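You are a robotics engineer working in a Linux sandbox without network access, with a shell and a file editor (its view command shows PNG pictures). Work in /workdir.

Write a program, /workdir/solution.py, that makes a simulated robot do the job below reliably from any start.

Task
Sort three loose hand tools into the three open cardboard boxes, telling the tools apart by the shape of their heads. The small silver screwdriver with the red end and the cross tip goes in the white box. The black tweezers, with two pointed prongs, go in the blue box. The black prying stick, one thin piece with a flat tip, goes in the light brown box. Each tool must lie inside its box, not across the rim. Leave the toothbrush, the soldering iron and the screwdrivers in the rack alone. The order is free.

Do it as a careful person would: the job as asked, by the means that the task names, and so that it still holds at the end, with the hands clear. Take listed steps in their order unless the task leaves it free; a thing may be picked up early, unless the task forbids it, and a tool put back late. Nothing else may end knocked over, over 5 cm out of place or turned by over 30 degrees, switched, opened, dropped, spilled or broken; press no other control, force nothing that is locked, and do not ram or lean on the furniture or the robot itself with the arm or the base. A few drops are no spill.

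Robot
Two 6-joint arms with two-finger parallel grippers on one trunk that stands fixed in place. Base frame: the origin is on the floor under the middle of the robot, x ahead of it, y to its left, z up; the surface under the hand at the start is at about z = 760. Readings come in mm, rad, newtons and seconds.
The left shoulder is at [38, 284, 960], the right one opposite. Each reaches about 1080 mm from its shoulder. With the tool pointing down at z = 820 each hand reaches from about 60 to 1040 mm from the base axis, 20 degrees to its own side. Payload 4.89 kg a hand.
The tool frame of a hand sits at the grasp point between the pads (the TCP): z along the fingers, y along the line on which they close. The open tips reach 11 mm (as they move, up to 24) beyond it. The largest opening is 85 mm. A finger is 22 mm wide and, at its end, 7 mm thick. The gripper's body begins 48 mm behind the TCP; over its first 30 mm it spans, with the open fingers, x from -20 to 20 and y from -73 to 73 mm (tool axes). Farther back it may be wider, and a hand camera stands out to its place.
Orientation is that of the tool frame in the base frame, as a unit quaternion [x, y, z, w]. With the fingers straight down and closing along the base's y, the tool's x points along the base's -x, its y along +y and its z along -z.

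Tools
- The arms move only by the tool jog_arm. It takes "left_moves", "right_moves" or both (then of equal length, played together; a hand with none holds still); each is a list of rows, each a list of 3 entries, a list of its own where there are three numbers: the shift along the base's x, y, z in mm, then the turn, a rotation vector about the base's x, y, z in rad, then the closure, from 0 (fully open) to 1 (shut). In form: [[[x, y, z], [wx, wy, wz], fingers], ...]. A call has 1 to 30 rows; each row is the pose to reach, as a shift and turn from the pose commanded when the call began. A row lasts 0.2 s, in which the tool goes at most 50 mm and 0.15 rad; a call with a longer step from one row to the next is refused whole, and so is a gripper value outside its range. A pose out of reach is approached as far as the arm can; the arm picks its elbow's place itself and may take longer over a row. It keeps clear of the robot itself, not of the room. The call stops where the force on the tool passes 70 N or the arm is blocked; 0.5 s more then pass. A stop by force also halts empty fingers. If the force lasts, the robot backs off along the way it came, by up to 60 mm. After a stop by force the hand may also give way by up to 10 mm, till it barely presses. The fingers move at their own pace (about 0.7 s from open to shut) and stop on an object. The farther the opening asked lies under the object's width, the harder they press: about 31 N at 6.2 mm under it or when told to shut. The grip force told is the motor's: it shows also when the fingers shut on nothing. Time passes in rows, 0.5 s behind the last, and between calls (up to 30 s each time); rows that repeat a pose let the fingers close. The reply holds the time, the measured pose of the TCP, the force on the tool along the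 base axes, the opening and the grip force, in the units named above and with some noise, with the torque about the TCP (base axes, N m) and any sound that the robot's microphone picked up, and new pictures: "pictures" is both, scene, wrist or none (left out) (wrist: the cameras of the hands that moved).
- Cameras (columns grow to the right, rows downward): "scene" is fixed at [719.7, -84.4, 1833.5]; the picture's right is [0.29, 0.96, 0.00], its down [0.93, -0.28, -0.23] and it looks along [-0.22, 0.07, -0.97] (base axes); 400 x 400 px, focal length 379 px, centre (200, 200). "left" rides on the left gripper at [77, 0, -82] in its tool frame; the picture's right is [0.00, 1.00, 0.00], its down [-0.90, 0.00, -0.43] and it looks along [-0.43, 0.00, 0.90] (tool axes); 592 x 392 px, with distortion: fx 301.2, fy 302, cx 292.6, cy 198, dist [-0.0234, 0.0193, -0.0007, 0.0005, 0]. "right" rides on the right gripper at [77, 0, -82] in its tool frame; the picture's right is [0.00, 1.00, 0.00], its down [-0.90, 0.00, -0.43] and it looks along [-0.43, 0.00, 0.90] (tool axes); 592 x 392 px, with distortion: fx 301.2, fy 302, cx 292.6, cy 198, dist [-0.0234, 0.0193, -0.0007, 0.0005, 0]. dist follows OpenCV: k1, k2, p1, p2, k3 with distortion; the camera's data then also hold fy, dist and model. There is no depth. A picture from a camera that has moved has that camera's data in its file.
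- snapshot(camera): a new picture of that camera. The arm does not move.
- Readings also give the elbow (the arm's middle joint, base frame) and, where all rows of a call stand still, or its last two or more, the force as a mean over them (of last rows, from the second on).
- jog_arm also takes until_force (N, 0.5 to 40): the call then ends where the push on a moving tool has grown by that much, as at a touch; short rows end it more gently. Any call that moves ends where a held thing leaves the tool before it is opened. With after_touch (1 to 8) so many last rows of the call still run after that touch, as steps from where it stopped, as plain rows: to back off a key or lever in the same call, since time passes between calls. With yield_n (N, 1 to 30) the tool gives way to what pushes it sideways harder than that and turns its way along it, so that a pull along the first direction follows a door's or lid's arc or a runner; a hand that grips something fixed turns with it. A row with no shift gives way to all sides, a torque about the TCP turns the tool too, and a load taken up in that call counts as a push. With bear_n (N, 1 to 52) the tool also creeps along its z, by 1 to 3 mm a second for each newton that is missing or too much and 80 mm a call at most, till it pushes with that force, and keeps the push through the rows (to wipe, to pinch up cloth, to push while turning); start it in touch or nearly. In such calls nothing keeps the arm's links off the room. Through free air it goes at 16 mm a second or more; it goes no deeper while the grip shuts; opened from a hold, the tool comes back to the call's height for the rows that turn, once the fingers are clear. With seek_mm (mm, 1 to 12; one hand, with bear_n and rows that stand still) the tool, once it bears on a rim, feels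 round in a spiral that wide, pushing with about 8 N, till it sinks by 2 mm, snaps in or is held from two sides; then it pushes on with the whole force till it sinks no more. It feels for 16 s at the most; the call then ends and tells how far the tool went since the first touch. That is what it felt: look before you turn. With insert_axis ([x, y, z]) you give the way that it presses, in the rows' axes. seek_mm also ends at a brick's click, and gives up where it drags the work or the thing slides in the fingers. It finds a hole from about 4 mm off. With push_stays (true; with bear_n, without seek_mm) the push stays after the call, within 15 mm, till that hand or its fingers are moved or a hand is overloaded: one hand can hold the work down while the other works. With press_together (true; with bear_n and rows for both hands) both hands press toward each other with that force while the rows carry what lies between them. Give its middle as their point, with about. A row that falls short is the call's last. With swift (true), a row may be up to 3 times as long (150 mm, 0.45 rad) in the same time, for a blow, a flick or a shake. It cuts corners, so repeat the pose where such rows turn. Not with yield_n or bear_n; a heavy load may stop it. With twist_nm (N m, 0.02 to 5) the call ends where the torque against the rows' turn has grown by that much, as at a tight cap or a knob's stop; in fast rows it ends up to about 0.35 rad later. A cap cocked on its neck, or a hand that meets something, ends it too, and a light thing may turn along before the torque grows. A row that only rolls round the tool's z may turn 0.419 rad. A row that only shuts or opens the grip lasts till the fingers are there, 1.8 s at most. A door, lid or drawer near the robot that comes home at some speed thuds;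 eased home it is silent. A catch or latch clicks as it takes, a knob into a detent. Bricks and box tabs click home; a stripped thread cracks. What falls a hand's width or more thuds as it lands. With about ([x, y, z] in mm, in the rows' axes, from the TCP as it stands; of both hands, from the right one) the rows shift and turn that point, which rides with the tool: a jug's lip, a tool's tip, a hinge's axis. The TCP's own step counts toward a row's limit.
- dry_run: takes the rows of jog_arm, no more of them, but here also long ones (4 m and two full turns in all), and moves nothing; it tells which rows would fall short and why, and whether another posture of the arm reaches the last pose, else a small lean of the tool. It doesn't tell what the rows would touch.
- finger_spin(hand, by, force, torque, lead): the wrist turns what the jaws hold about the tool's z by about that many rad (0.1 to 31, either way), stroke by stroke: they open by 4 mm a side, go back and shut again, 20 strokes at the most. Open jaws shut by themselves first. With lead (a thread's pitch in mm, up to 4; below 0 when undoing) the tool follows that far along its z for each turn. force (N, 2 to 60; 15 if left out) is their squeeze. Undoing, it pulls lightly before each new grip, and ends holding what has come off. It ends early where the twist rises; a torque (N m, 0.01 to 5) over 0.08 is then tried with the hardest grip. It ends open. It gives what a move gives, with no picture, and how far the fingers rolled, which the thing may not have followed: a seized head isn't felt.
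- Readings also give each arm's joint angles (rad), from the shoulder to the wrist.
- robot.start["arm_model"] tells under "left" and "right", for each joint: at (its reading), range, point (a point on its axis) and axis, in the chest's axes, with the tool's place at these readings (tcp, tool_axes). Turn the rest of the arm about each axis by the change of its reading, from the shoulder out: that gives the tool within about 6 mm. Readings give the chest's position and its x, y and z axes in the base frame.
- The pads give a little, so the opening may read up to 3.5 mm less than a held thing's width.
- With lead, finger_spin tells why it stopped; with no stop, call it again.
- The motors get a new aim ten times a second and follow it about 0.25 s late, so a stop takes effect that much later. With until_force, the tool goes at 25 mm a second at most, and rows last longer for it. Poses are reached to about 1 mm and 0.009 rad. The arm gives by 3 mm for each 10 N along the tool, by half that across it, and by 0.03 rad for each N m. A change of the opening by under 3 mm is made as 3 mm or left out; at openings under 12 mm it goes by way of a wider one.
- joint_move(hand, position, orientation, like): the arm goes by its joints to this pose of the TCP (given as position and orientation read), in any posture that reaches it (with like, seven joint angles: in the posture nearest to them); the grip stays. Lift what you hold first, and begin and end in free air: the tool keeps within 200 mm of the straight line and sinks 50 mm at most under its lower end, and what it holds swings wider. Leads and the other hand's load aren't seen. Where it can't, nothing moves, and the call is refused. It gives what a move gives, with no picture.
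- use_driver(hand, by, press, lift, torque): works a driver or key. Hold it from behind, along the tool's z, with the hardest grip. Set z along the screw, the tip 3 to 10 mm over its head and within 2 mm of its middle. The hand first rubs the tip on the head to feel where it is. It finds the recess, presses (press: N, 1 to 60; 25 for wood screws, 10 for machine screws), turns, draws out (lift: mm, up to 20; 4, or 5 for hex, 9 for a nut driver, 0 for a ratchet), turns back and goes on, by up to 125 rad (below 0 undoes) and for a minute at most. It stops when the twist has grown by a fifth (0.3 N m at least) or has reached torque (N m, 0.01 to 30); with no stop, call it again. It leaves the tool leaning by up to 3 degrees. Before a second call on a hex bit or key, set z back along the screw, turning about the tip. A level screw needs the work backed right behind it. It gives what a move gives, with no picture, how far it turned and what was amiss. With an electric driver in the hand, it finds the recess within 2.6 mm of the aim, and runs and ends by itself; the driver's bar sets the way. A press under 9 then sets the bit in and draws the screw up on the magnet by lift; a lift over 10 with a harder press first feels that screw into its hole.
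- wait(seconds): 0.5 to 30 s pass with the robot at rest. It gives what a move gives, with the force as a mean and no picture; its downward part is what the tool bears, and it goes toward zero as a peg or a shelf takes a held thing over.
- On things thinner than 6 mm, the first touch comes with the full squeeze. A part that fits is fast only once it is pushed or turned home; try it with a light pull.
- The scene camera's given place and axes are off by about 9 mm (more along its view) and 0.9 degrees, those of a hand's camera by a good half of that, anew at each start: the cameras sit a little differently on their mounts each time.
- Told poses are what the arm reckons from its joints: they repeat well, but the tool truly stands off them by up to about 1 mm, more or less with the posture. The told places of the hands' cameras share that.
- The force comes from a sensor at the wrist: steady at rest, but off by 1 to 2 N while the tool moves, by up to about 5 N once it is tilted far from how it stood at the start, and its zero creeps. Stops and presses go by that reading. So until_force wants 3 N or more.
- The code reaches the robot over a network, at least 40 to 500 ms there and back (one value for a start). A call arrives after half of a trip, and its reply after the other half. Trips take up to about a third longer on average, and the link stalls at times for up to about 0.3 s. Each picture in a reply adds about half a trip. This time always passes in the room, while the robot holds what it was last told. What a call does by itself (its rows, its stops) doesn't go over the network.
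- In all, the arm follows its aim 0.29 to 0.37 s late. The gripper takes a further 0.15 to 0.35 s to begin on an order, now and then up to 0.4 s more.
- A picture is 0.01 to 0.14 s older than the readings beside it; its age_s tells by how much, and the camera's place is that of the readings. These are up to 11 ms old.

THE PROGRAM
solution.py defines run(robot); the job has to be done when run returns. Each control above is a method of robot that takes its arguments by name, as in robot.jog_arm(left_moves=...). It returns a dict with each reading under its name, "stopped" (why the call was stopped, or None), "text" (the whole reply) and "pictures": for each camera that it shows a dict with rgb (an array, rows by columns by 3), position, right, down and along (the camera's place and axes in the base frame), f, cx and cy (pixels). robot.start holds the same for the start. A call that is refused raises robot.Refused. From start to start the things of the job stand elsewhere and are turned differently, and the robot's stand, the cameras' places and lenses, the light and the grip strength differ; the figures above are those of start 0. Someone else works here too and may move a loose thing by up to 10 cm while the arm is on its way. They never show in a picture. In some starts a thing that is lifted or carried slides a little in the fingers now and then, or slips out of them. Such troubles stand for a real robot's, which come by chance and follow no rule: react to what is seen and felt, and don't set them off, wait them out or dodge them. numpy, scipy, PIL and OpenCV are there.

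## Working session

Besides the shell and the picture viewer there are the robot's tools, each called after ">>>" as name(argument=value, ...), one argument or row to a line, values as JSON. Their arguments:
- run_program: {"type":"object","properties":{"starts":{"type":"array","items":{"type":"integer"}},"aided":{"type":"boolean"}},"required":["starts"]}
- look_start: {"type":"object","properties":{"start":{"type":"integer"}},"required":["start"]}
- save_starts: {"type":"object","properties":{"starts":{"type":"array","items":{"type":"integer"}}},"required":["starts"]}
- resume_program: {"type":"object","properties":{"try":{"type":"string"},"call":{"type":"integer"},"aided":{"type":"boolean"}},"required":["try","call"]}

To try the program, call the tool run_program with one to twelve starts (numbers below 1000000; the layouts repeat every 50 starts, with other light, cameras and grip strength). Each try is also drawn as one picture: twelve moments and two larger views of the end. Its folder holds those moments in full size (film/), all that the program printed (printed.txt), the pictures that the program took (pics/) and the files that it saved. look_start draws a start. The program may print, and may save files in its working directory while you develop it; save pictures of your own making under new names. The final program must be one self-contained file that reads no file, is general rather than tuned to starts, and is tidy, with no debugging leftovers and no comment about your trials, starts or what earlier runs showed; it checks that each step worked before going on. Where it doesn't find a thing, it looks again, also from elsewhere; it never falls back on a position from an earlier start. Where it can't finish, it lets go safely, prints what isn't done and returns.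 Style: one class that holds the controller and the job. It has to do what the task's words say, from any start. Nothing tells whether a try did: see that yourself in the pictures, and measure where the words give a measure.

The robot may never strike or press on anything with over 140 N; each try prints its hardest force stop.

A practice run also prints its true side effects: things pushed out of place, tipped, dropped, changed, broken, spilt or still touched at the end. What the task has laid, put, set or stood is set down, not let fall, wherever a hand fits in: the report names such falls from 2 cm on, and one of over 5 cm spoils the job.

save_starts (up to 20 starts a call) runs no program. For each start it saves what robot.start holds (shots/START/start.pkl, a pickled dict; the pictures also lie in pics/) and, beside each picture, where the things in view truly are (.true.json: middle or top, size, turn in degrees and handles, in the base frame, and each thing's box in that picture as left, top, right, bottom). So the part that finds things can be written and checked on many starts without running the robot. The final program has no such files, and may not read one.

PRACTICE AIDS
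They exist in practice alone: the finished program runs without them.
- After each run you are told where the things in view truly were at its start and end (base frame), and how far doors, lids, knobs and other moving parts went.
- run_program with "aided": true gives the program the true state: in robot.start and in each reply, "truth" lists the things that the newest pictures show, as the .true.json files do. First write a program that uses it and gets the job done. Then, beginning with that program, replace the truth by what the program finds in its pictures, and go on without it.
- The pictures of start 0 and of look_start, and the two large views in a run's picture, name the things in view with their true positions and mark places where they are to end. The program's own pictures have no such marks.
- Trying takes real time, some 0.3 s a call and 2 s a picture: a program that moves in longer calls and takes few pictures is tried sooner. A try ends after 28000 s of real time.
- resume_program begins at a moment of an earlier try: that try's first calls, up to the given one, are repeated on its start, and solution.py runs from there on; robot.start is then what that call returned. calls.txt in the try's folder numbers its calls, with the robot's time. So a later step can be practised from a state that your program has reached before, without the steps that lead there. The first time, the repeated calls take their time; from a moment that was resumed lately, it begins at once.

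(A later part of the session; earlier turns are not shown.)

View /workdir/view/m0.png

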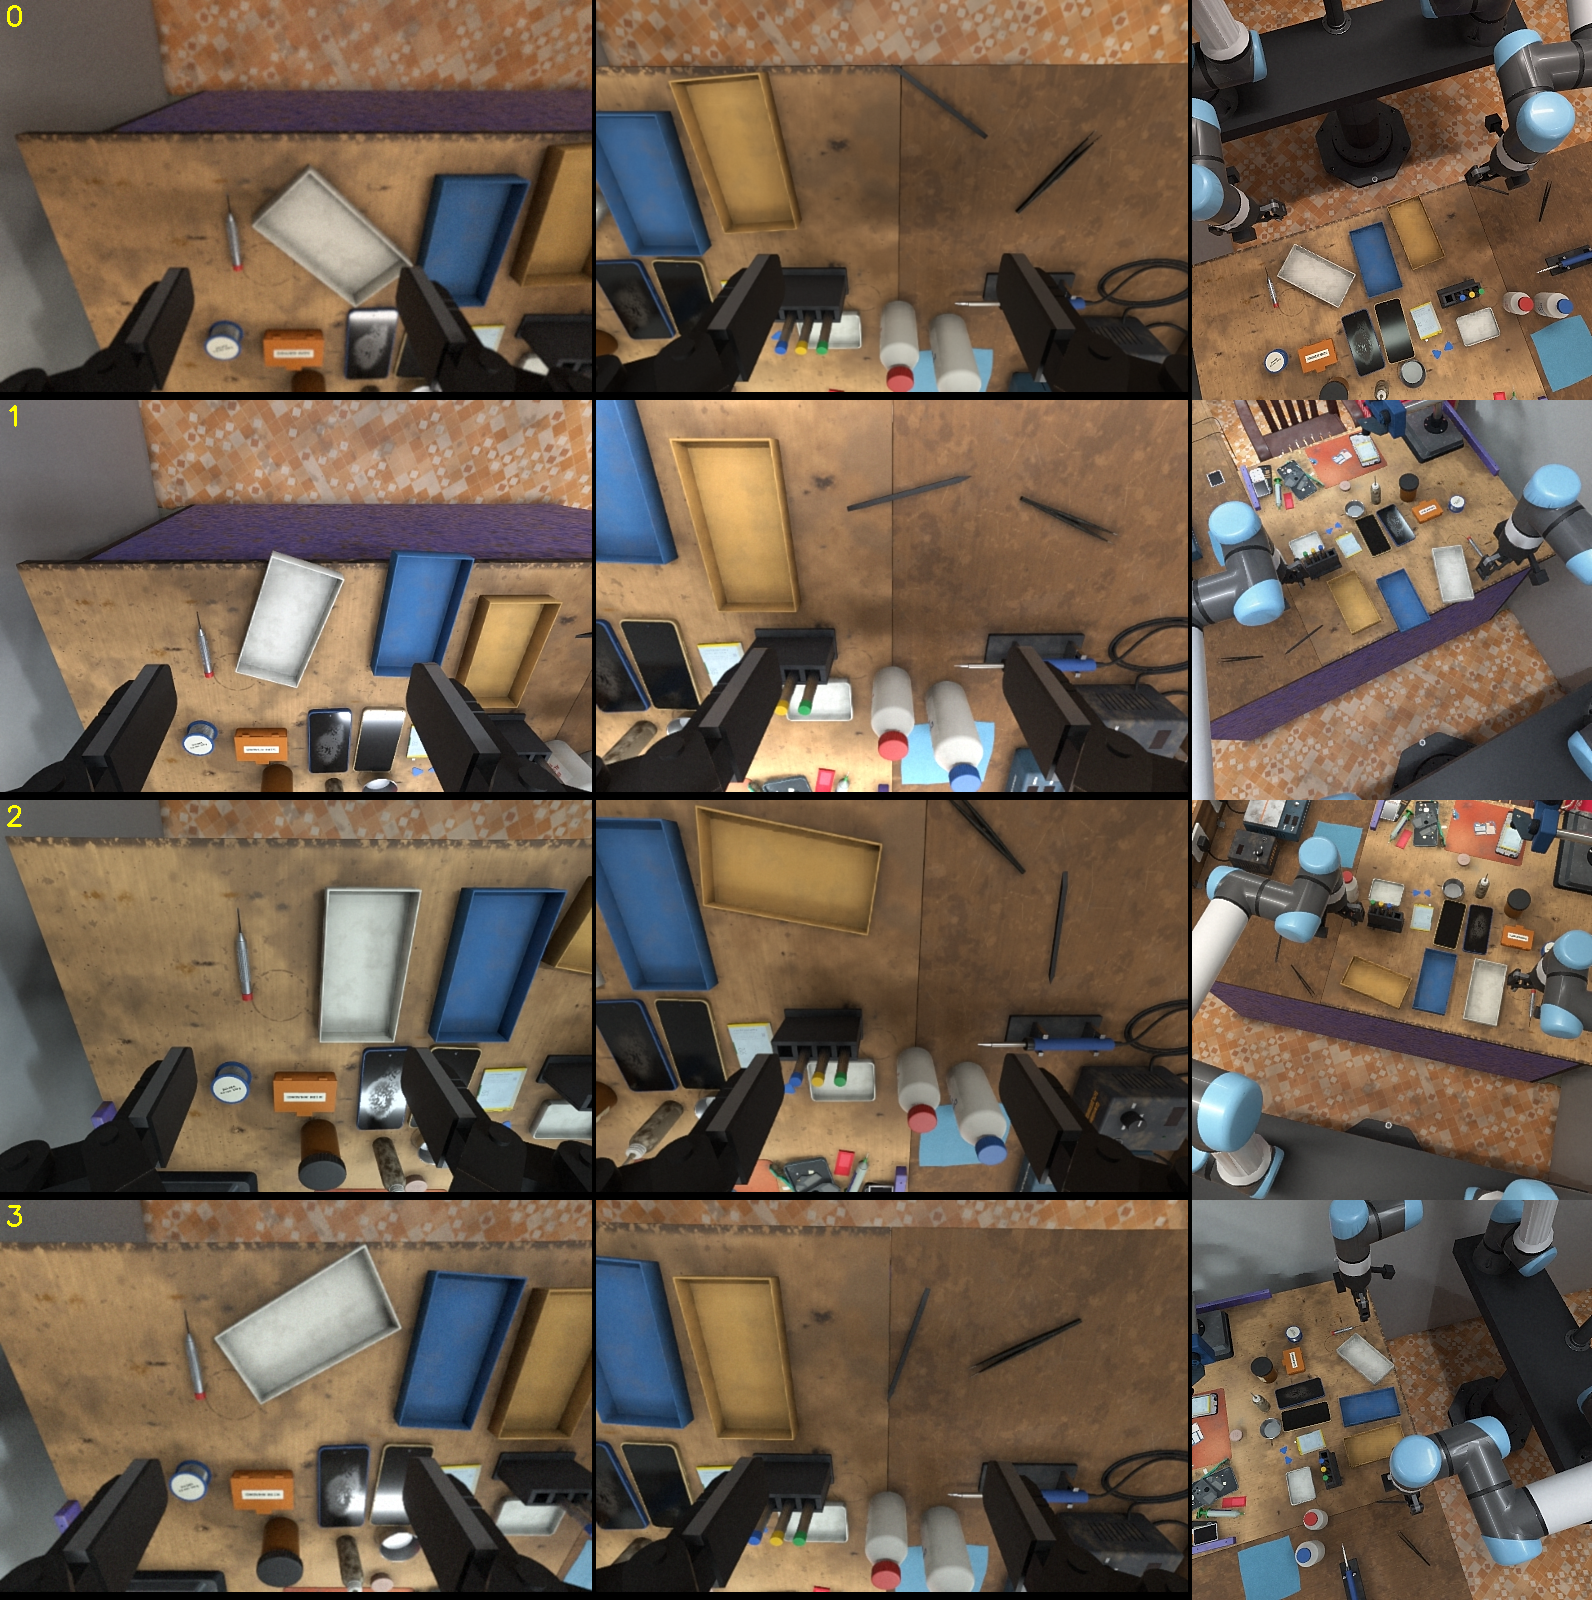

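View /workdir/view/m1.png

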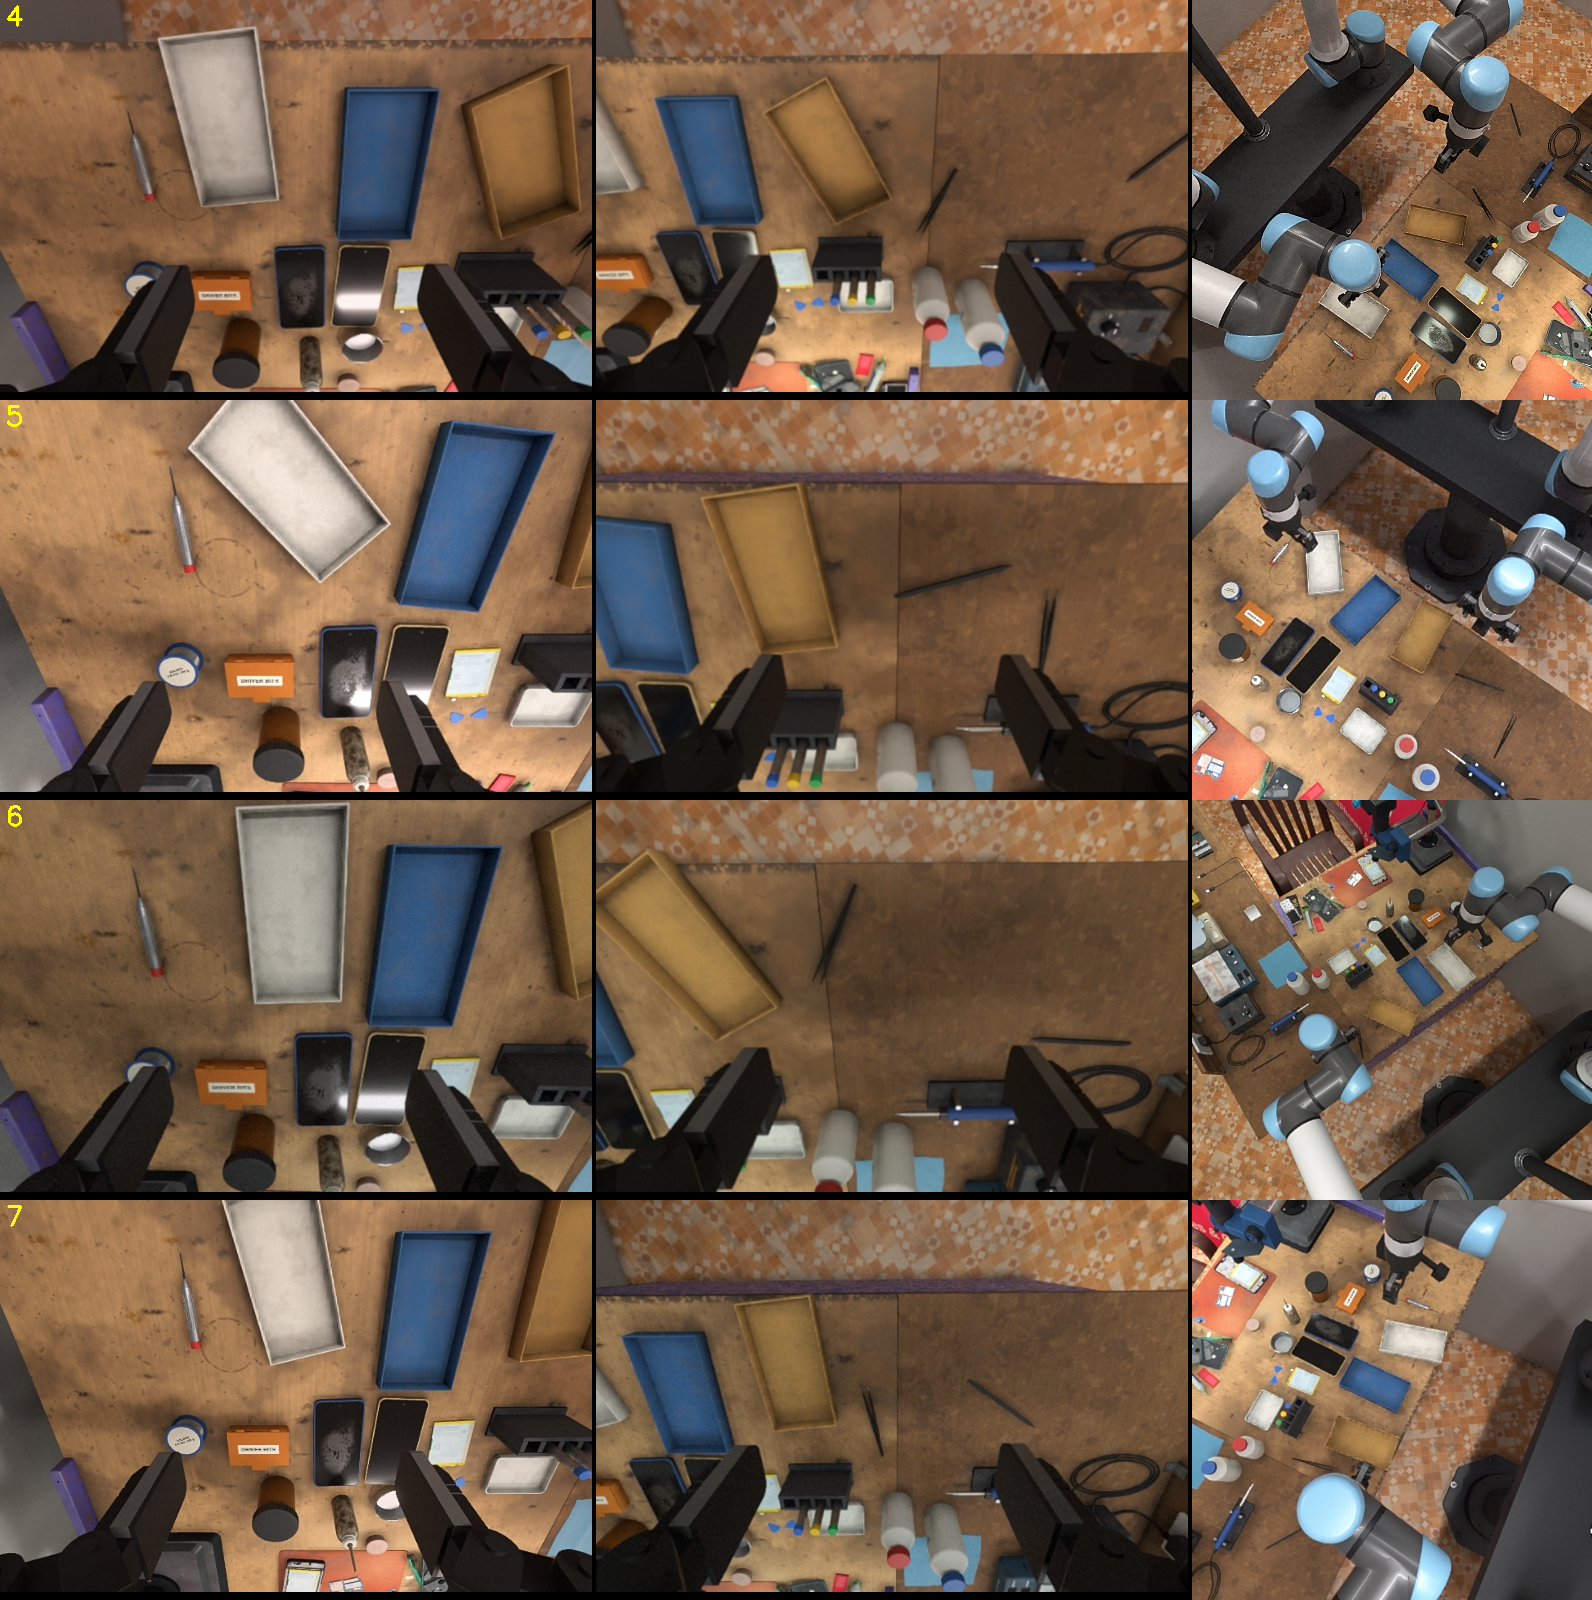

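View /workdir/view/m2.png

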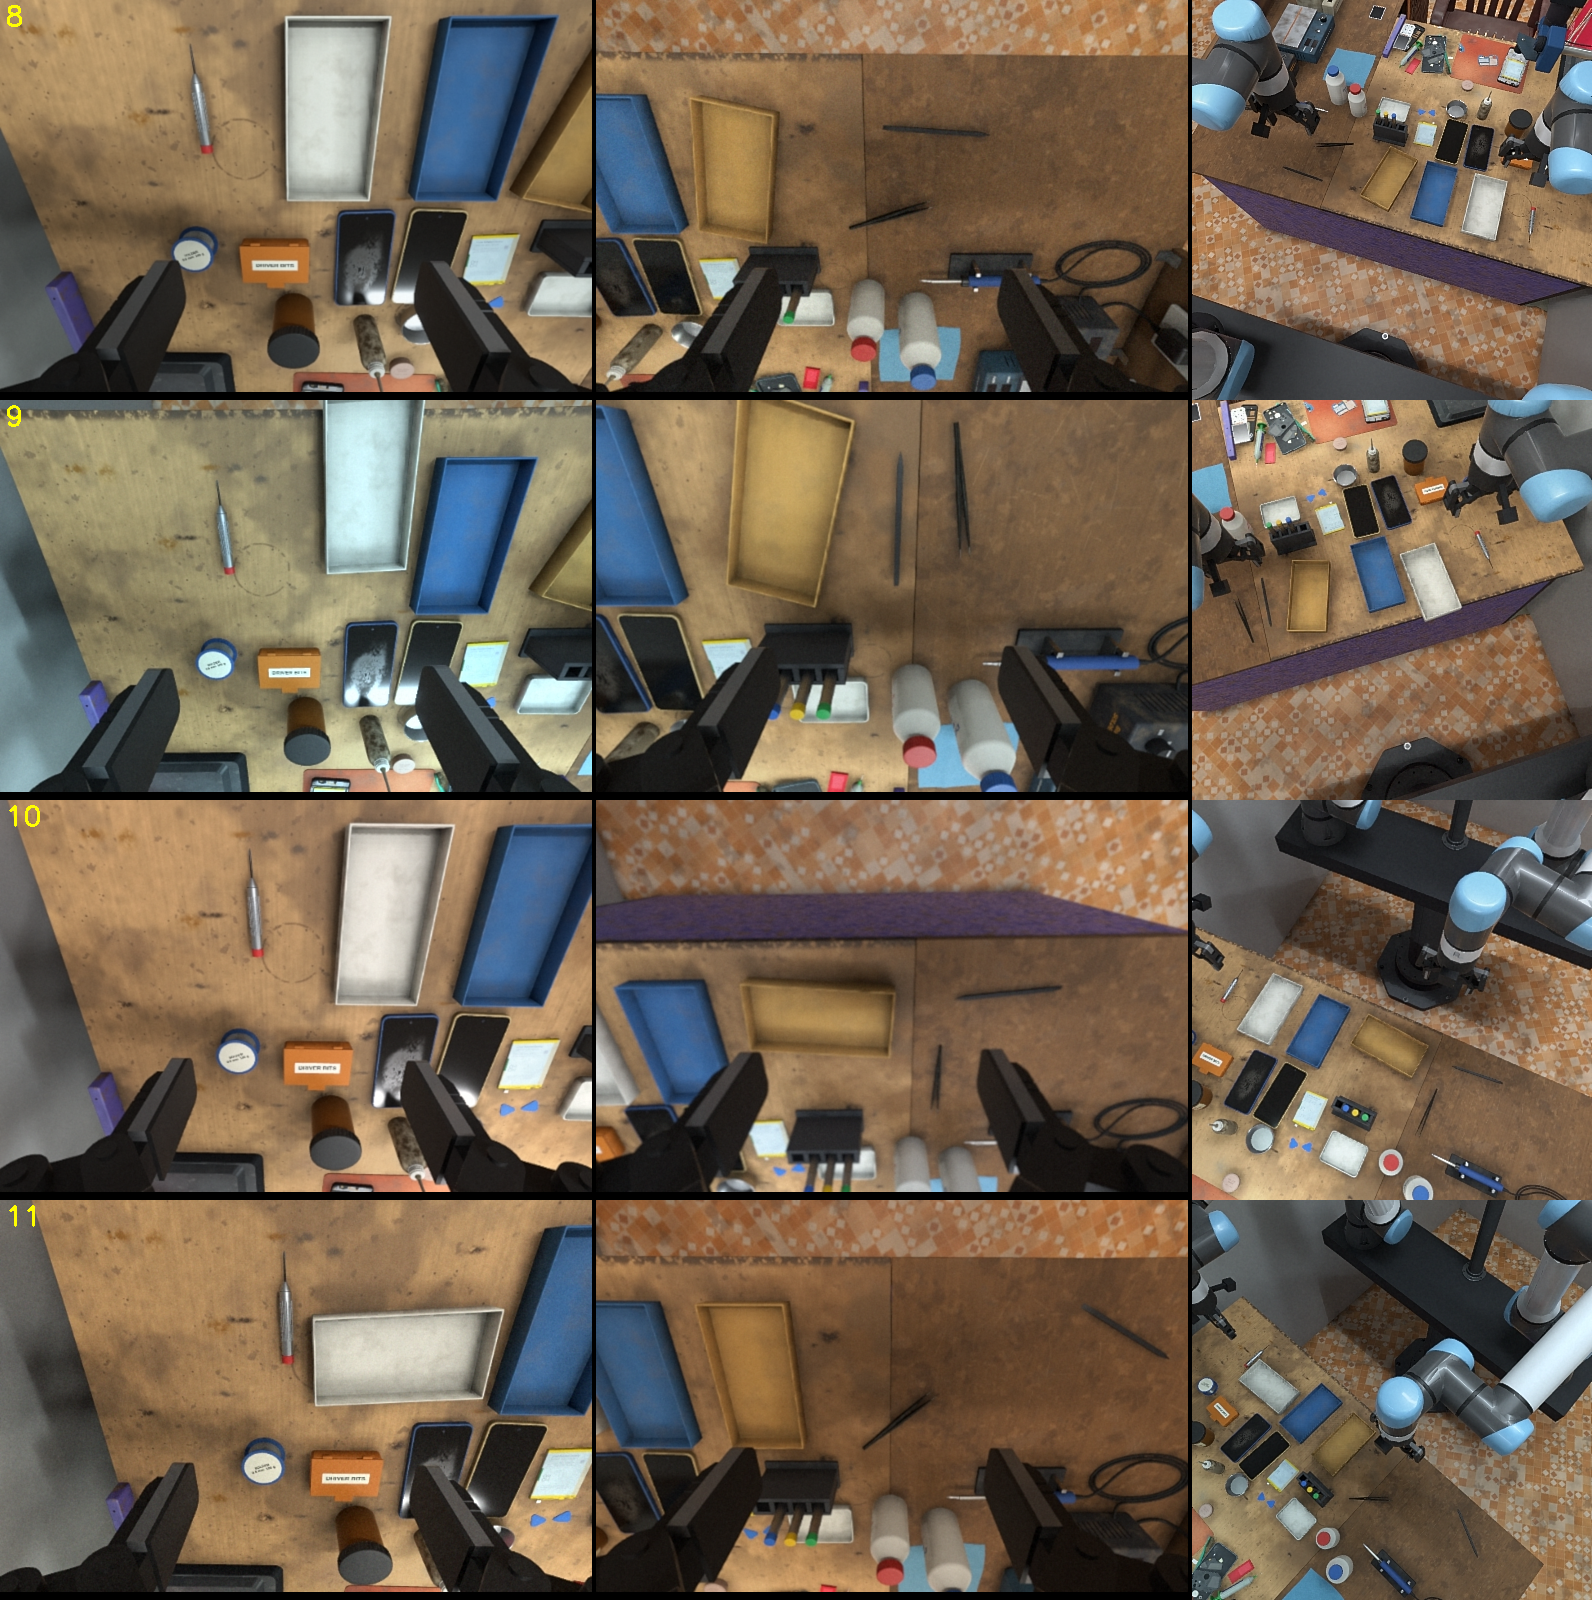

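```bash
cd /workdir; cat > dev/probe1.py <<'E'
import numpy as np, pickle
from scipy.spatial.transform import Rotation as Rot
DOWN=Rot.from_quat([0,1,0,0])
class P:
    def __init__(s,robot):
        s.r=robot; s.last=robot.start; s.log=[robot.start]; s.g={'left':0,'right':0}
    def rows(s,h,p,yaw,g,step=40,n=None):
        p0=np.array(s.last[h+'_position']); R0=Rot.from_quat(s.last[h+'_orientation'])
        d=np.array(p)-p0; w=(Rot.from_rotvec([0,0,yaw])*DOWN*R0.inv()).as_rotvec()
        n=n or int(max(np.linalg.norm(d)/step,np.linalg.norm(w)/0.13))+1
        return [[list(map(float,d*k/n)),list(map(float,w*k/n)),g] for k in range(1,n+1)]
    def go(s,h,p,yaw=0,g=None,step=40,hold=1,**kw):
        if g is not None: s.g[h]=g
        r=s.rows(h,p,yaw,s.g[h],step); r+= [r[-1]]*hold
        s.last=s.r.jog_arm(**{h+'_moves':r},**kw); L=s.last; s.log.append(L)
        print(h,np.round(p,1),round(yaw,2),'->',L['t'],L[h+'_position'],L[h+'_orientation'],L[h+'_force'],L[h+'_gripper_width'],L[h+'_gripper_force'],L['stopped'])
def run(robot):
    s=P(robot)
    T={t['name']:t for t in robot.start['truth']}
    h='left'
    s.go(h,[640,330,1050],0,pictures='wrist'); print(s.last['text']); print(s.last.keys())
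    s.go(h,[640,380,950],0.8,pictures='wrist')
    s.go(h,[640,280,950],-0.8,pictures='wrist')
    s.go(h,[650,270,810],0,pictures='wrist')
    for g in (0.5,0.65,0.76,0.86,1.0):
        s.go(h,[650,270,792],0,g,hold=6,pictures='wrist')
        s.go(h,[650,270,772],0,g,step=1.0,hold=0,until_force=4)
        print(s.last['text'])
        s.last=robot.wait(seconds=0.5); print('  wait',s.last[h+'_position'],s.last[h+'_force'])
        s.go(h,[650,270,795],0,g)
    s.go(h,[650,270,880],0,0.72)
    for nm,bx in (('nylon spudger','glass guard box'),('tweezers','back glass box'),('cross screwdriver','display box')):
        if nm.startswith('cross'):
            s.go('left',[600,300,1000],0); h='right'
        t=T[nm]; c=t['centre']; a=np.radians((t['yaw']+(90 if h=='right' else 0)+90)%180-90)
        s.go(h,[c[0],c[1],900],a,0,hold=3,pictures='wrist')
        s.go(h,[c[0],c[1],830],a,0.72,hold=4,pictures='wrist')
        s.go(h,[c[0],c[1],786],a,0.72,step=10,pictures='wrist')
        s.go(h,[c[0],c[1],786],a,1.0,hold=6,pictures='wrist')
        s.go(h,[c[0],c[1],828],a,step=10,pictures='wrist')
        t=T[bx]; c=t['centre']; a=np.radians((t['yaw']+90)%180-90)
        s.go(h,[c[0],c[1],828],a,step=30,pictures='wrist')
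        s.go(h,[c[0],c[1],798],a,step=10)
        s.go(h,[c[0],c[1],783],a,step=1,hold=0,until_force=4,pictures='wrist')
        p=np.array(s.last[h+'_position'])
        s.go(h,p+[0,0,1.5],a,hold=0)
        s.go(h,p+[0,0,1.5],a,0.72,hold=5)
        s.go(h,[c[0],c[1],900],a,step=20)
        s.go(h,[c[0],c[1],950],a,0,hold=3,pictures='wrist')
        print([t for t in s.last['truth'] if t['name']==nm])
    r=robot.snapshot(camera='right'); print(r.keys(), r['text'])
    pickle.dump(s.log,open('log.pkl','wb'))
E
cp dev/probe1.py solution.py
```

```text
(no output)
```

>>> run_program(
  starts=[0],
  aided=true,
)

```text
start 0: the program ran to its end; ended at 132 s after 63 calls; force stops 0; side effects: none; picture: runs/003_start0/film.png
truly, at the start (base frame, mm): cross screwdriver middle [624.0, -392.0, 766.0], turned 90.0 degrees; display box middle [633.0, -264.0, 772.0], turned 46.0 degrees; tweezers middle [625.0, 409.0, 763.0], turned 144.0 degrees; back glass box middle [640.0, -100.0, 772.0], turned -180.0 degrees; nylon spudger middle [538.0, 261.0, 762.0], turned 55.0 degrees; glass guard box middle [602.0, 28.0, 772.0], turned -176.0 degrees; three-wing screwdriver middle [797.0, 122.0, 822.0], turned 90.0 degrees; flat screwdriver middle [797.0, 98.0, 822.0], turned 90.0 degrees; star screwdriver middle [797.0, 74.0, 822.0], turned 90.0 degrees; bottle cap middle [860.0, 215.0, 872.0], turned 30.0 degrees; tweezers leg middle [629.0, 411.0, 763.0], turned to -0.0 degrees (shut 0.0, open 5.0); screwdriver rack middle [795.0, 85.0, 794.0], turned 90.0 degrees; bottle cap middle [890.0, 295.0, 892.0], turned 30.0 degrees; alcohol refill bottle middle [860.0, 215.0, 817.0], turned 30.0 degrees; soldering iron middle [805.0, 383.0, 798.0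], turned 90.0 degrees; bit case lid middle [832.0, -315.0, 780.0], turned to -0.0 degrees (shut 0.0, open 110.0)
truly, at the end (base frame, mm): cross screwdriver middle [633.0, -264.0, 770.0], turned 134.0 degrees; display box middle [633.0, -264.0, 772.0], turned 46.0 degrees; tweezers middle [640.0, -102.0, 767.0], turned 179.0 degrees; back glass box middle [640.0, -100.0, 772.0], turned -180.0 degrees; nylon spudger middle [603.0, 28.0, 766.0], turned 4.0 degrees; glass guard box middle [602.0, 28.0, 772.0], turned -176.0 degrees; tweezers leg middle [643.0, -98.0, 767.0], turned to -0.0 degrees (shut 0.0, open 5.0); bit case lid middle [832.0, -315.0, 780.0], turned to -0.0 degrees (shut 0.0, open 110.0); bit case middle [830.0, -315.0, 769.0], turned 90.0 degrees; customer phone middle [835.0, -195.0, 764.0], turned 92.0 degrees; solder reel middle [810.0, -420.0, 774.0], turned 110.0 degrees; bottle cap middle [860.0, 215.0, 872.0], turned 30.0 degrees; soldering iron middle [805.0, 383.0, 798.0], turned 90.0 degrees; bottle cap middle [890.0, 295.0, 892.0], turned 30.0 degrees; three-wing screwdriver middle [797.0, 122.0, 822.0], turned 90.0 degrees; customer phone middle [832.0, -108.0, 764.0], turned 88.0 degrees
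truly, parts that move: tweezers leg turns from 0 (shut) to 5 (open) degrees: -0 at the start, -0 to 5.1 on the way, -0 at the end; bit case lid turns from 0 (shut) to 110 (open) degrees: -0 at the start, -0 to -0 on the way, -0 at the end
.8, 791.2] [0.003, 1.0, 0.0, -0.001] [0.6, 0.0, -0.3] 3.6 31.2 None
left [ 640.5 -100.5  791.8] 0.0 -> 99.5 [640.2, -101.4, 791.8] [-0.002, 1.0, 0.0, -0.001] [1.1, 0.1, 0.0] 24.0 0.1 None
left [ 640. -100.  900.] 0.0 -> 101.7 [640.7, -99.0, 900.1] [-0.002, 1.0, 0.0, -0.001] [0.7, 0.5, 0.1] 24.0 0.1 None
left [ 640. -100.  950.] 0.0 -> 103.4 [640.1, -100.2, 949.9] [0.003, 1.0, -0.002, 0.003] [0.2, 0.0, 0.2] 85.2 0.1 None
[{'name': 'tweezers', 'centre': [640.0, -102.0, 767.0], 'size': [132.0, 8.0, 7.0], 'yaw': 179.0, 'tilt': 0, 'foot_top_z': [764.0, 771.0]}]
left [ 600  300 1000] 0 -> 106.6 [599.6, 299.5, 999.6] [-0.001, 1.0, 0.002, -0.001] [0.4, 0.1, 0.0] 85.2 0.1 None
right [ 624. -392.  900.] 0.0 -> 109.0 [623.6, -392.2, 900.2] [0.0, 1.0, 0.0, 0.0] [-0.7, 0.1, -0.5] 85.2 0.1 None
right [ 624. -392.  830.] 0.0 -> 111.0 [624.0, -392.6, 830.1] [0.0, 1.0, 0.0, 0.002] [-0.3, -0.1, 0.5] 24.0 0.0 None
right [ 624. -392.  786.] 0.0 -> 113.0 [624.2, -391.5, 785.7] [0.0, 1.0, 0.001, -0.004] [-0.1, -0.1, 0.2] 24.0 0.1 None
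right [ 624. -392.  786.] 0.0 -> 115.3 [624.1, -391.5, 785.9] [0.0, 1.0, 0.0, 0.001] [0.0, 0.5, 0.5] 12.4 30.5 None
right [ 624. -392.  828.] 0.0 -> 117.3 [623.9, -392.4, 828.3] [0.0, 1.0, 0.0, 0.001] [-0.1, 0.9, -0.1] 12.4 31.0 None
right [ 633. -264.  828.] 0.8 -> 119.8 [633.0, -263.4, 827.7] [-0.39, 0.921, 0.0, 0.0] [-0.4, -0.2, -0.7] 12.4 30.7 None
right [ 633. -264.  798.] 0.8 -> 121.4 [633.0, -264.8, 798.2] [-0.389, 0.921, -0.001, 0.0] [-0.1, -0.3, 0.0] 12.4 30.8 None
right [ 633. -264.  783.] 0.8 -> 124.5 [633.1, -263.9, 789.9] [-0.393, 0.92, -0.001, 0.0] [-0.6, 0.2, 0.6] 12.4 31.3 stopped in row 12 (right hand): the force on the tool changed by as much as was asked; the commanded pose now lies on the row's line, as far along as the tool got
right [ 633.1 -263.9  791.4] 0.8 -> 125.5 [633.4, -263.8, 791.7] [-0.389, 0.921, -0.001, 0.0] [-0.4, 0.1, -0.6] 12.4 30.5 None
right [ 633.1 -263.9  791.4] 0.8 -> 127.5 [633.4, -263.8, 791.8] [-0.389, 0.921, 0.0, 0.0] [-0.2, 0.6, -0.7] 24.0 0.1 None
right [ 633. -264.  900.] 0.8 -> 129.6 [632.6, -264.2, 899.3] [-0.393, 0.92, -0.001, 0.0] [-0.6, 0.8, -0.2] 24.0 0.1 None
right [ 633. -264.  950.] 0.8 -> 131.4 [632.3, -264.3, 950.3] [-0.393, 0.919, 0.005, 0.0] [-0.1, 0.0, -0.3] 85.2 0.1 None
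[{'name': 'cross screwdriver', 'centre': [633.0, -264.0, 770.0], 'size': [14.0, 13.0, 112.0], 'yaw': 134.0, 'tilt': 91, 'foot_top_z': [762.0, 779.0]}]
dict_keys(['stopped', 'text', 'taken', 'truth', 'pictures']) taken
```

```bash
cd /workdir; ls runs/003_start0 runs/003_start0/pics | head -80; grep -E '^(left|right) |wait|dict_keys' runs/003_start0/printed.txt | cut -c1-170 | head -60; sed -n 2,14p runs/003_start0/printed.txt
```

```text
runs/003_start0:
calls.txt
film
film.png
log.pkl
pics
printed.txt
solution.py

runs/003_start0/pics:
000_left.json
000_left.png
000_right.json
000_right.png
000_scene.json
000_scene.png
001_left.json
001_left.png
002_left.json
002_left.png
003_left.json
003_left.png
005_left.json
005_left.png
006_left.json
006_left.png
011_left.json
011_left.png
016_left.json
016_left.png
021_left.json
021_left.png
026_left.json
026_left.png
032_left.json
032_left.png
034_left.json
034_left.png
035_left.json
035_left.png
036_left.json
036_left.png
038_left.json
038_left.png
039_left.json
039_left.png
042_left.json
042_left.png
047_left.json
047_left.png
048_left.json
048_left.png
050_left.json
050_left.png
051_left.json
051_left.png
052_left.json
052_left.png
054_left.json
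054_left.png
055_left.json
055_left.png
058_left.json
058_left.png
063_left.json
063_left.png
066_right.json
066_right.png
068_right.json
068_right.png
069_right.json
069_right.png
070_right.json
070_right.png
072_right.json
072_right.png
073_right.json
073_right.png
076_right.json
076_right.png
left [ 640  330 1050] 0 -> 1.7 [640.1, 330.1, 1050.1] [-0.001, 1.0, -0.001, 0.0] [0.1, 0.1, 0.1] 85.2 0.1 None
left joints allow a turn about the tool's z of: [2.967, -3.142]
dict_keys(['stopped', 'text', 't', 'left_position', 'left_orientation', 'left_force', 'left_torque', 'left_gripper_width', 'left_gripper_force', 'left_joint angles', 'lef
left [640 380 950] 0.8 -> 4.1 [639.7, 380.1, 950.1] [-0.388, 0.922, 0.0, 0.0] [0.1, 0.3, 0.3] 85.2 0.0 None
left [640 280 950] -0.8 -> 7.7 [639.9, 279.5, 950.1] [0.389, 0.921, 0.002, 0.0] [0.3, 0.8, 0.7] 85.2 0.1 None
left [650 270 810] 0 -> 10.1 [650.0, 270.2, 809.2] [0.0, 1.0, 0.001, 0.0] [0.2, 0.4, 0.2] 85.2 0.1 None
left [650 270 792] 0 -> 12.3 [649.9, 270.2, 792.6] [0.001, 1.0, -0.001, 0.003] [0.5, -0.1, 0.1] 42.4 0.0 None
left [650 270 772] 0 -> 15.9 [650.3, 269.6, 781.9] [0.001, 1.0, 0.0, -0.001] [0.3, 0.1, 0.9] 42.4 0.0 stopped in row 14 (left hand): the force on the tool changed by as m
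left joints allow a turn about the tool's z of: [2.967, -2.967]
  wait [650.3, 269.6, 781.9] [0.5, 0.0, 0.2]
left [650 270 795] 0 -> 18.2 [650.3, 269.6, 795.0] [0.001, 1.0, 0.001, -0.001] [0.6, -0.2, -0.3] 42.4 0.0 None
left [650 270 792] 0 -> 20.4 [649.0, 270.0, 791.7] [-0.003, 1.0, -0.001, 0.003] [0.4, 0.2, 0.2] 29.1 0.1 None
left [650 270 772] 0 -> 23.5 [650.1, 270.6, 783.6] [0.001, 1.0, 0.0, -0.001] [0.2, 0.1, 1.1] 29.6 0.0 stopped in row 12 (left hand): the force on the tool changed by as m
left joints allow a turn about the tool's z of: [2.967, -2.967]
  wait [650.1, 270.5, 783.6] [0.4, 0.0, 0.9]
left [650 270 795] 0 -> 25.8 [649.9, 269.9, 794.8] [-0.003, 1.0, -0.003, -0.002] [0.6, 0.4, -0.1] 29.1 0.0 None
left [650 270 792] 0 -> 28.0 [649.7, 270.1, 791.6] [0.002, 1.0, -0.001, 0.003] [0.6, 0.6, 0.2] 20.4 0.1 None
left [650 270 772] 0 -> 30.8 [650.2, 270.1, 784.0] [0.002, 1.0, 0.0, 0.0] [0.4, 0.5, 1.2] 20.4 0.1 stopped in row 11 (left hand): the force on the tool changed by as much
left joints allow a turn about the tool's z of: [2.967, -2.967]
  wait [650.3, 270.1, 784.0] [0.4, 0.7, 0.6]
left [650 270 795] 0 -> 33.1 [650.3, 270.1, 794.9] [-0.002, 1.0, 0.0, 0.0] [0.2, 0.2, -0.1] 20.4 0.0 None
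left [650 270 792] 0 -> 35.4 [650.0, 270.1, 791.7] [0.002, 1.0, 0.0, 0.0] [0.5, 0.2, 0.5] 11.6 0.2 None
left [650 270 772] 0 -> 38.4 [650.2, 270.0, 784.3] [0.002, 1.0, 0.0, 0.0] [0.5, -0.2, 0.9] 11.2 0.0 stopped in row 11 (left hand): the force on the tool changed by as muc
left joints allow a turn about the tool's z of: [2.967, -2.967]
  wait [650.3, 270.0, 784.3] [0.4, -0.2, 0.5]
left [650 270 795] 0 -> 40.7 [649.4, 270.0, 794.9] [-0.003, 1.0, 0.0, 0.0] [0.2, 0.1, 0.1] 11.2 0.1 None
left [650 270 792] 0 -> 42.8 [650.4, 269.8, 791.7] [0.002, 1.0, 0.0, 0.0] [0.4, 0.1, 0.7] 0.0 22.3 None
left [650 270 772] 0 -> 45.8 [649.8, 270.5, 783.9] [0.002, 1.0, 0.0, 0.0] [0.1, 0.1, 0.9] 0.0 22.0 stopped in row 11 (left hand): the force on the tool changed by as much
left joints allow a turn about the tool's z of: [2.967, -2.967]
  wait [649.8, 270.5, 783.9] [-0.3, 0.1, 0.8]
left [650 270 795] 0 -> 48.1 [649.5, 269.3, 795.2] [-0.003, 1.0, 0.0, 0.0] [0.3, 0.0, -0.2] 0.0 22.2 None
left [650 270 880] 0 -> 49.7 [650.5, 270.1, 879.7] [0.002, 1.0, 0.0, 0.002] [0.2, 0.5, 0.0] 24.0 0.0 None
left [538. 261. 900.] 0.96 -> 52.8 [537.7, 261.0, 900.2] [-0.462, 0.887, -0.001, -0.001] [0.6, 0.0, -0.1] 84.8 0.2 None
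left [538. 261. 830.] 0.96 -> 54.8 [537.9, 261.1, 829.9] [-0.462, 0.887, 0.001, -0.004] [0.0, 0.3, 0.4] 24.0 0.1 None
left [538. 261. 786.] 0.96 -> 56.8 [538.3, 260.7, 786.4] [-0.462, 0.887, 0.002, 0.003] [0.1, 0.1, 0.4] 24.0 0.1 None
left [538. 261. 786.] 0.96 -> 59.0 [538.3, 261.0, 785.3] [-0.462, 0.887, -0.002, 0.0] [0.2, -0.3, 0.4] 6.0 29.5 None
left [538. 261. 828.] 0.96 -> 61.1 [537.5, 261.0, 828.7] [-0.462, 0.887, -0.002, 0.0] [0.6, 0.5, 0.0] 6.0 29.6 None
left [602.  28. 828.] 0.07 -> 63.9 [602.0, 27.7, 827.3] [-0.037, 0.999, 0.003, 0.003] [0.4, 0.1, -0.2] 6.0 29.4 None
left [602.  28. 798.] 0.07 -> 65.5 [601.5, 28.0, 798.1] [-0.032, 0.999, 0.0, -0.002] [0.1, 0.1, 0.3] 6.0 29.4 None
left [602.  28. 783.] 0.07 -> 68.3 [602.7, 28.7, 790.8] [-0.032, 0.999, 0.0, -0.002] [0.0, 0.6, 1.3] 6.0 29.4 stopped in row 11 (left hand): the force on the tool changed
left [602.7  28.7 792.3] 0.07 -> 69.3 [602.6, 28.5, 792.0] [-0.037, 0.999, -0.002, 0.003] [0.3, 0.7, 0.3] 6.0 29.4 None
left [602.7  28.7 792.3] 0.07 -> 71.3 [602.8, 28.6, 793.0] [-0.037, 0.999, 0.0, -0.002] [0.2, 0.4, 0.1] 24.0 0.0 None
left [602.  28. 900.] 0.07 -> 73.5 [601.5, 28.0, 900.0] [-0.032, 0.999, -0.001, 0.0] [0.1, 0.2, 0.1] 24.0 0.2 None
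left [602.  28. 950.] 0.07 -> 75.4 [602.5, 27.9, 949.6] [-0.038, 0.999, 0.002, 0.002] [0.4, -0.3, 0.3] 85.2 0.0 None
left [625. 409. 900.] -0.63 -> 78.8 [624.3, 409.1, 900.1] [0.31, 0.951, 0.0, 0.0] [0.1, 0.1, 0.1] 85.2 0.0 None
left [625. 409. 830.] -0.63 -> 80.8 [625.1, 409.2, 829.7] [0.31, 0.951, -0.002, -0.003] [-0.1, 0.7, 0.1] 23.6 0.0 None
left [625. 409. 786.] -0.63 -> 82.9 [625.7, 409.0, 785.8] [0.31, 0.951, 0.003, 0.001] [0.2, 0.4, 0.7] 23.6 0.1 None
left [625. 409. 786.] -0.63 -> 85.1 [624.5, 409.4, 785.6] [0.306, 0.952, -0.002, 0.001] [0.5, 0.4, 0.9] 3.6 30.5 None
left [625. 409. 828.] -0.63 -> 87.2 [624.8, 408.2, 828.6] [0.31, 0.951, 0.001, 0.0] [0.8, 0.0, 0.1] 3.6 31.2 None
left [ 640. -100.  828.] 0.0 -> 91.6 [640.4, -99.8, 828.2] [0.003, 1.0, 0.0, -0.001] [0.4, 1.0, 0.0] 3.6 30.4 None
left [ 640. -100.  798.] 0.0 -> 93.5 [639.8, -99.6, 797.8] [-0.002, 1.0, 0.0, -0.002] [0.4, 0.0, 0.2] 3.6 30.8 None
left [ 640. -100.  783.] 0.0 -> 96.6 [640.5, -100.5, 790.3] [-0.002, 1.0, -0.001, 0.003] [0.6, 0.0, 0.6] 3.6 30.7 stopped in row 12 (left hand): the force on the tool cha
left [ 640.5 -100.5  791.8] 0.0 -> 97.6 [639.7, -99.8, 791.2] [0.003, 1.0, 0.0, -0.001] [0.6, 0.0, -0.3] 3.6 31.2 None
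left [ 640.5 -100.5  791.8] 0.0 -> 99.5 [640.2, -101.4, 791.8] [-0.002, 1.0, 0.0, -0.001] [1.1, 0.1, 0.0] 24.0 0.1 None
left [ 640. -100.  900.] 0.0 -> 101.7 [640.7, -99.0, 900.1] [-0.002, 1.0, 0.0, -0.001] [0.7, 0.5, 0.1] 24.0 0.1 None
left [ 640. -100.  950.] 0.0 -> 103.4 [640.1, -100.2, 949.9] [0.003, 1.0, -0.002, 0.003] [0.2, 0.0, 0.2] 85.2 0.1 None
left [ 600  300 1000] 0 -> 106.6 [599.6, 299.5, 999.6] [-0.001, 1.0, 0.002, -0.001] [0.4, 0.1, 0.0] 85.2 0.1 None
right [ 624. -392.  900.] 0.0 -> 109.0 [623.6, -392.2, 900.2] [0.0, 1.0, 0.0, 0.0] [-0.7, 0.1, -0.5] 85.2 0.1 None
right [ 624. -392.  830.] 0.0 -> 111.0 [624.0, -392.6, 830.1] [0.0, 1.0, 0.0, 0.002] [-0.3, -0.1, 0.5] 24.0 0.0 None
right [ 624. -392.  786.] 0.0 -> 113.0 [624.2, -391.5, 785.7] [0.0, 1.0, 0.001, -0.004] [-0.1, -0.1, 0.2] 24.0 0.1 None
t: 1.7
left_position: [640.1, 330.1, 1050.1]
left_orientation: [-0.001, 1.0, -0.001, 0.0]
left_force: [0.1, 0.1, 0.1]
left_torque: [-0.03, 0.01, -0.01]
left_gripper_width: 85.2
left_gripper_force: 0.1
left_joint angles: [-0.077, 0.209, 0.0, 1.576, 1.785, 1.569, -0.077]
left_elbow: [148.9, 420.0, 1375.9]
right_position: [506.4, -315.5, 1005.9]
right_orientation: [0.0, 1.0, 0.0, 0.0]
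right_force: [-0.1, -0.6, 0.2]
right_torque: [0.09, -0.01, -0.01]
```

View /workdir/runs/003_start0/film.png

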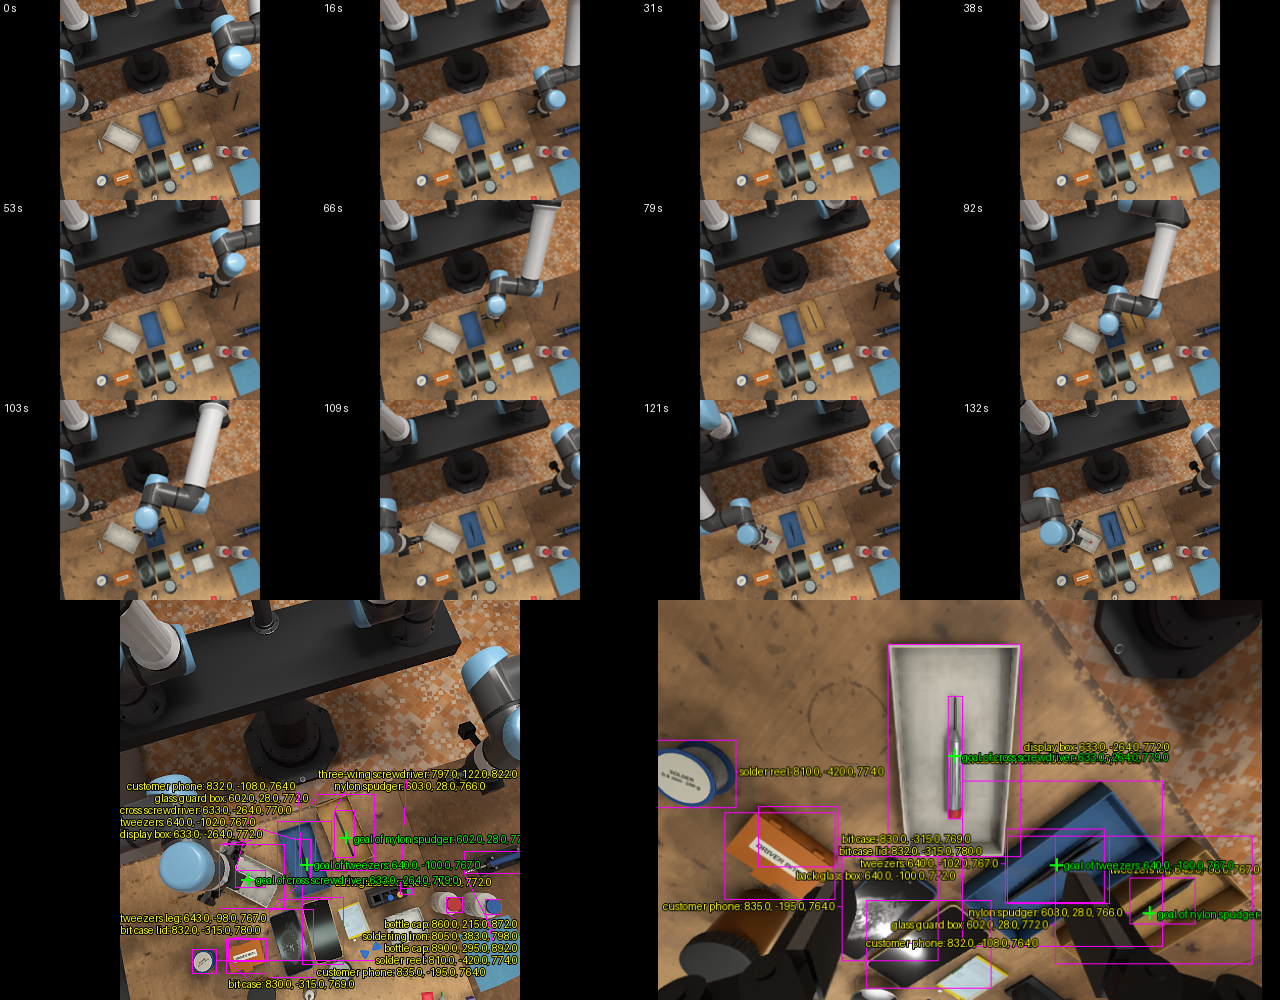

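```bash
cd /workdir; cat > dev/pm.py <<'E'
import sys,numpy as np,cv2
# usage: pm.py out cols scale files...
out,cols,sc=sys.argv[1],int(sys.argv[2]),float(sys.argv[3]); ims=[]
for f in sys.argv[4:]:
    im=cv2.imread(f); im=cv2.resize(im,None,fx=sc,fy=sc,interpolation=cv2.INTER_AREA if sc<1 else cv2.INTER_CUBIC)
    cv2.putText(im,f.split('/')[-1][:-4],(3,14),0,0.45,(0,255,255),1); ims.append(im)
H=max(i.shape[0] for i in ims)+3; W=max(i.shape[1] for i in ims)+3
ims=[np.pad(i,((0,H-i.shape[0]),(0,W-i.shape[1]),(0,0))) for i in ims]
while len(ims)%cols: ims.append(ims[0]*0)
cv2.imwrite(out,np.vstack([np.hstack(ims[i:i+cols]) for i in range(0,len(ims),cols)]))
E
cd runs/003_start0/pics; python3 /workdir/dev/pm.py /workdir/view/a.png 3 0.9 032_left.png 034_left.png 038_left.png 039_left.png 047_left.png 048_left.png 050_left.png 055_left.png 063_left.png 066_right.png 072_right.png 073_right.png
```

```text
(no output)
```

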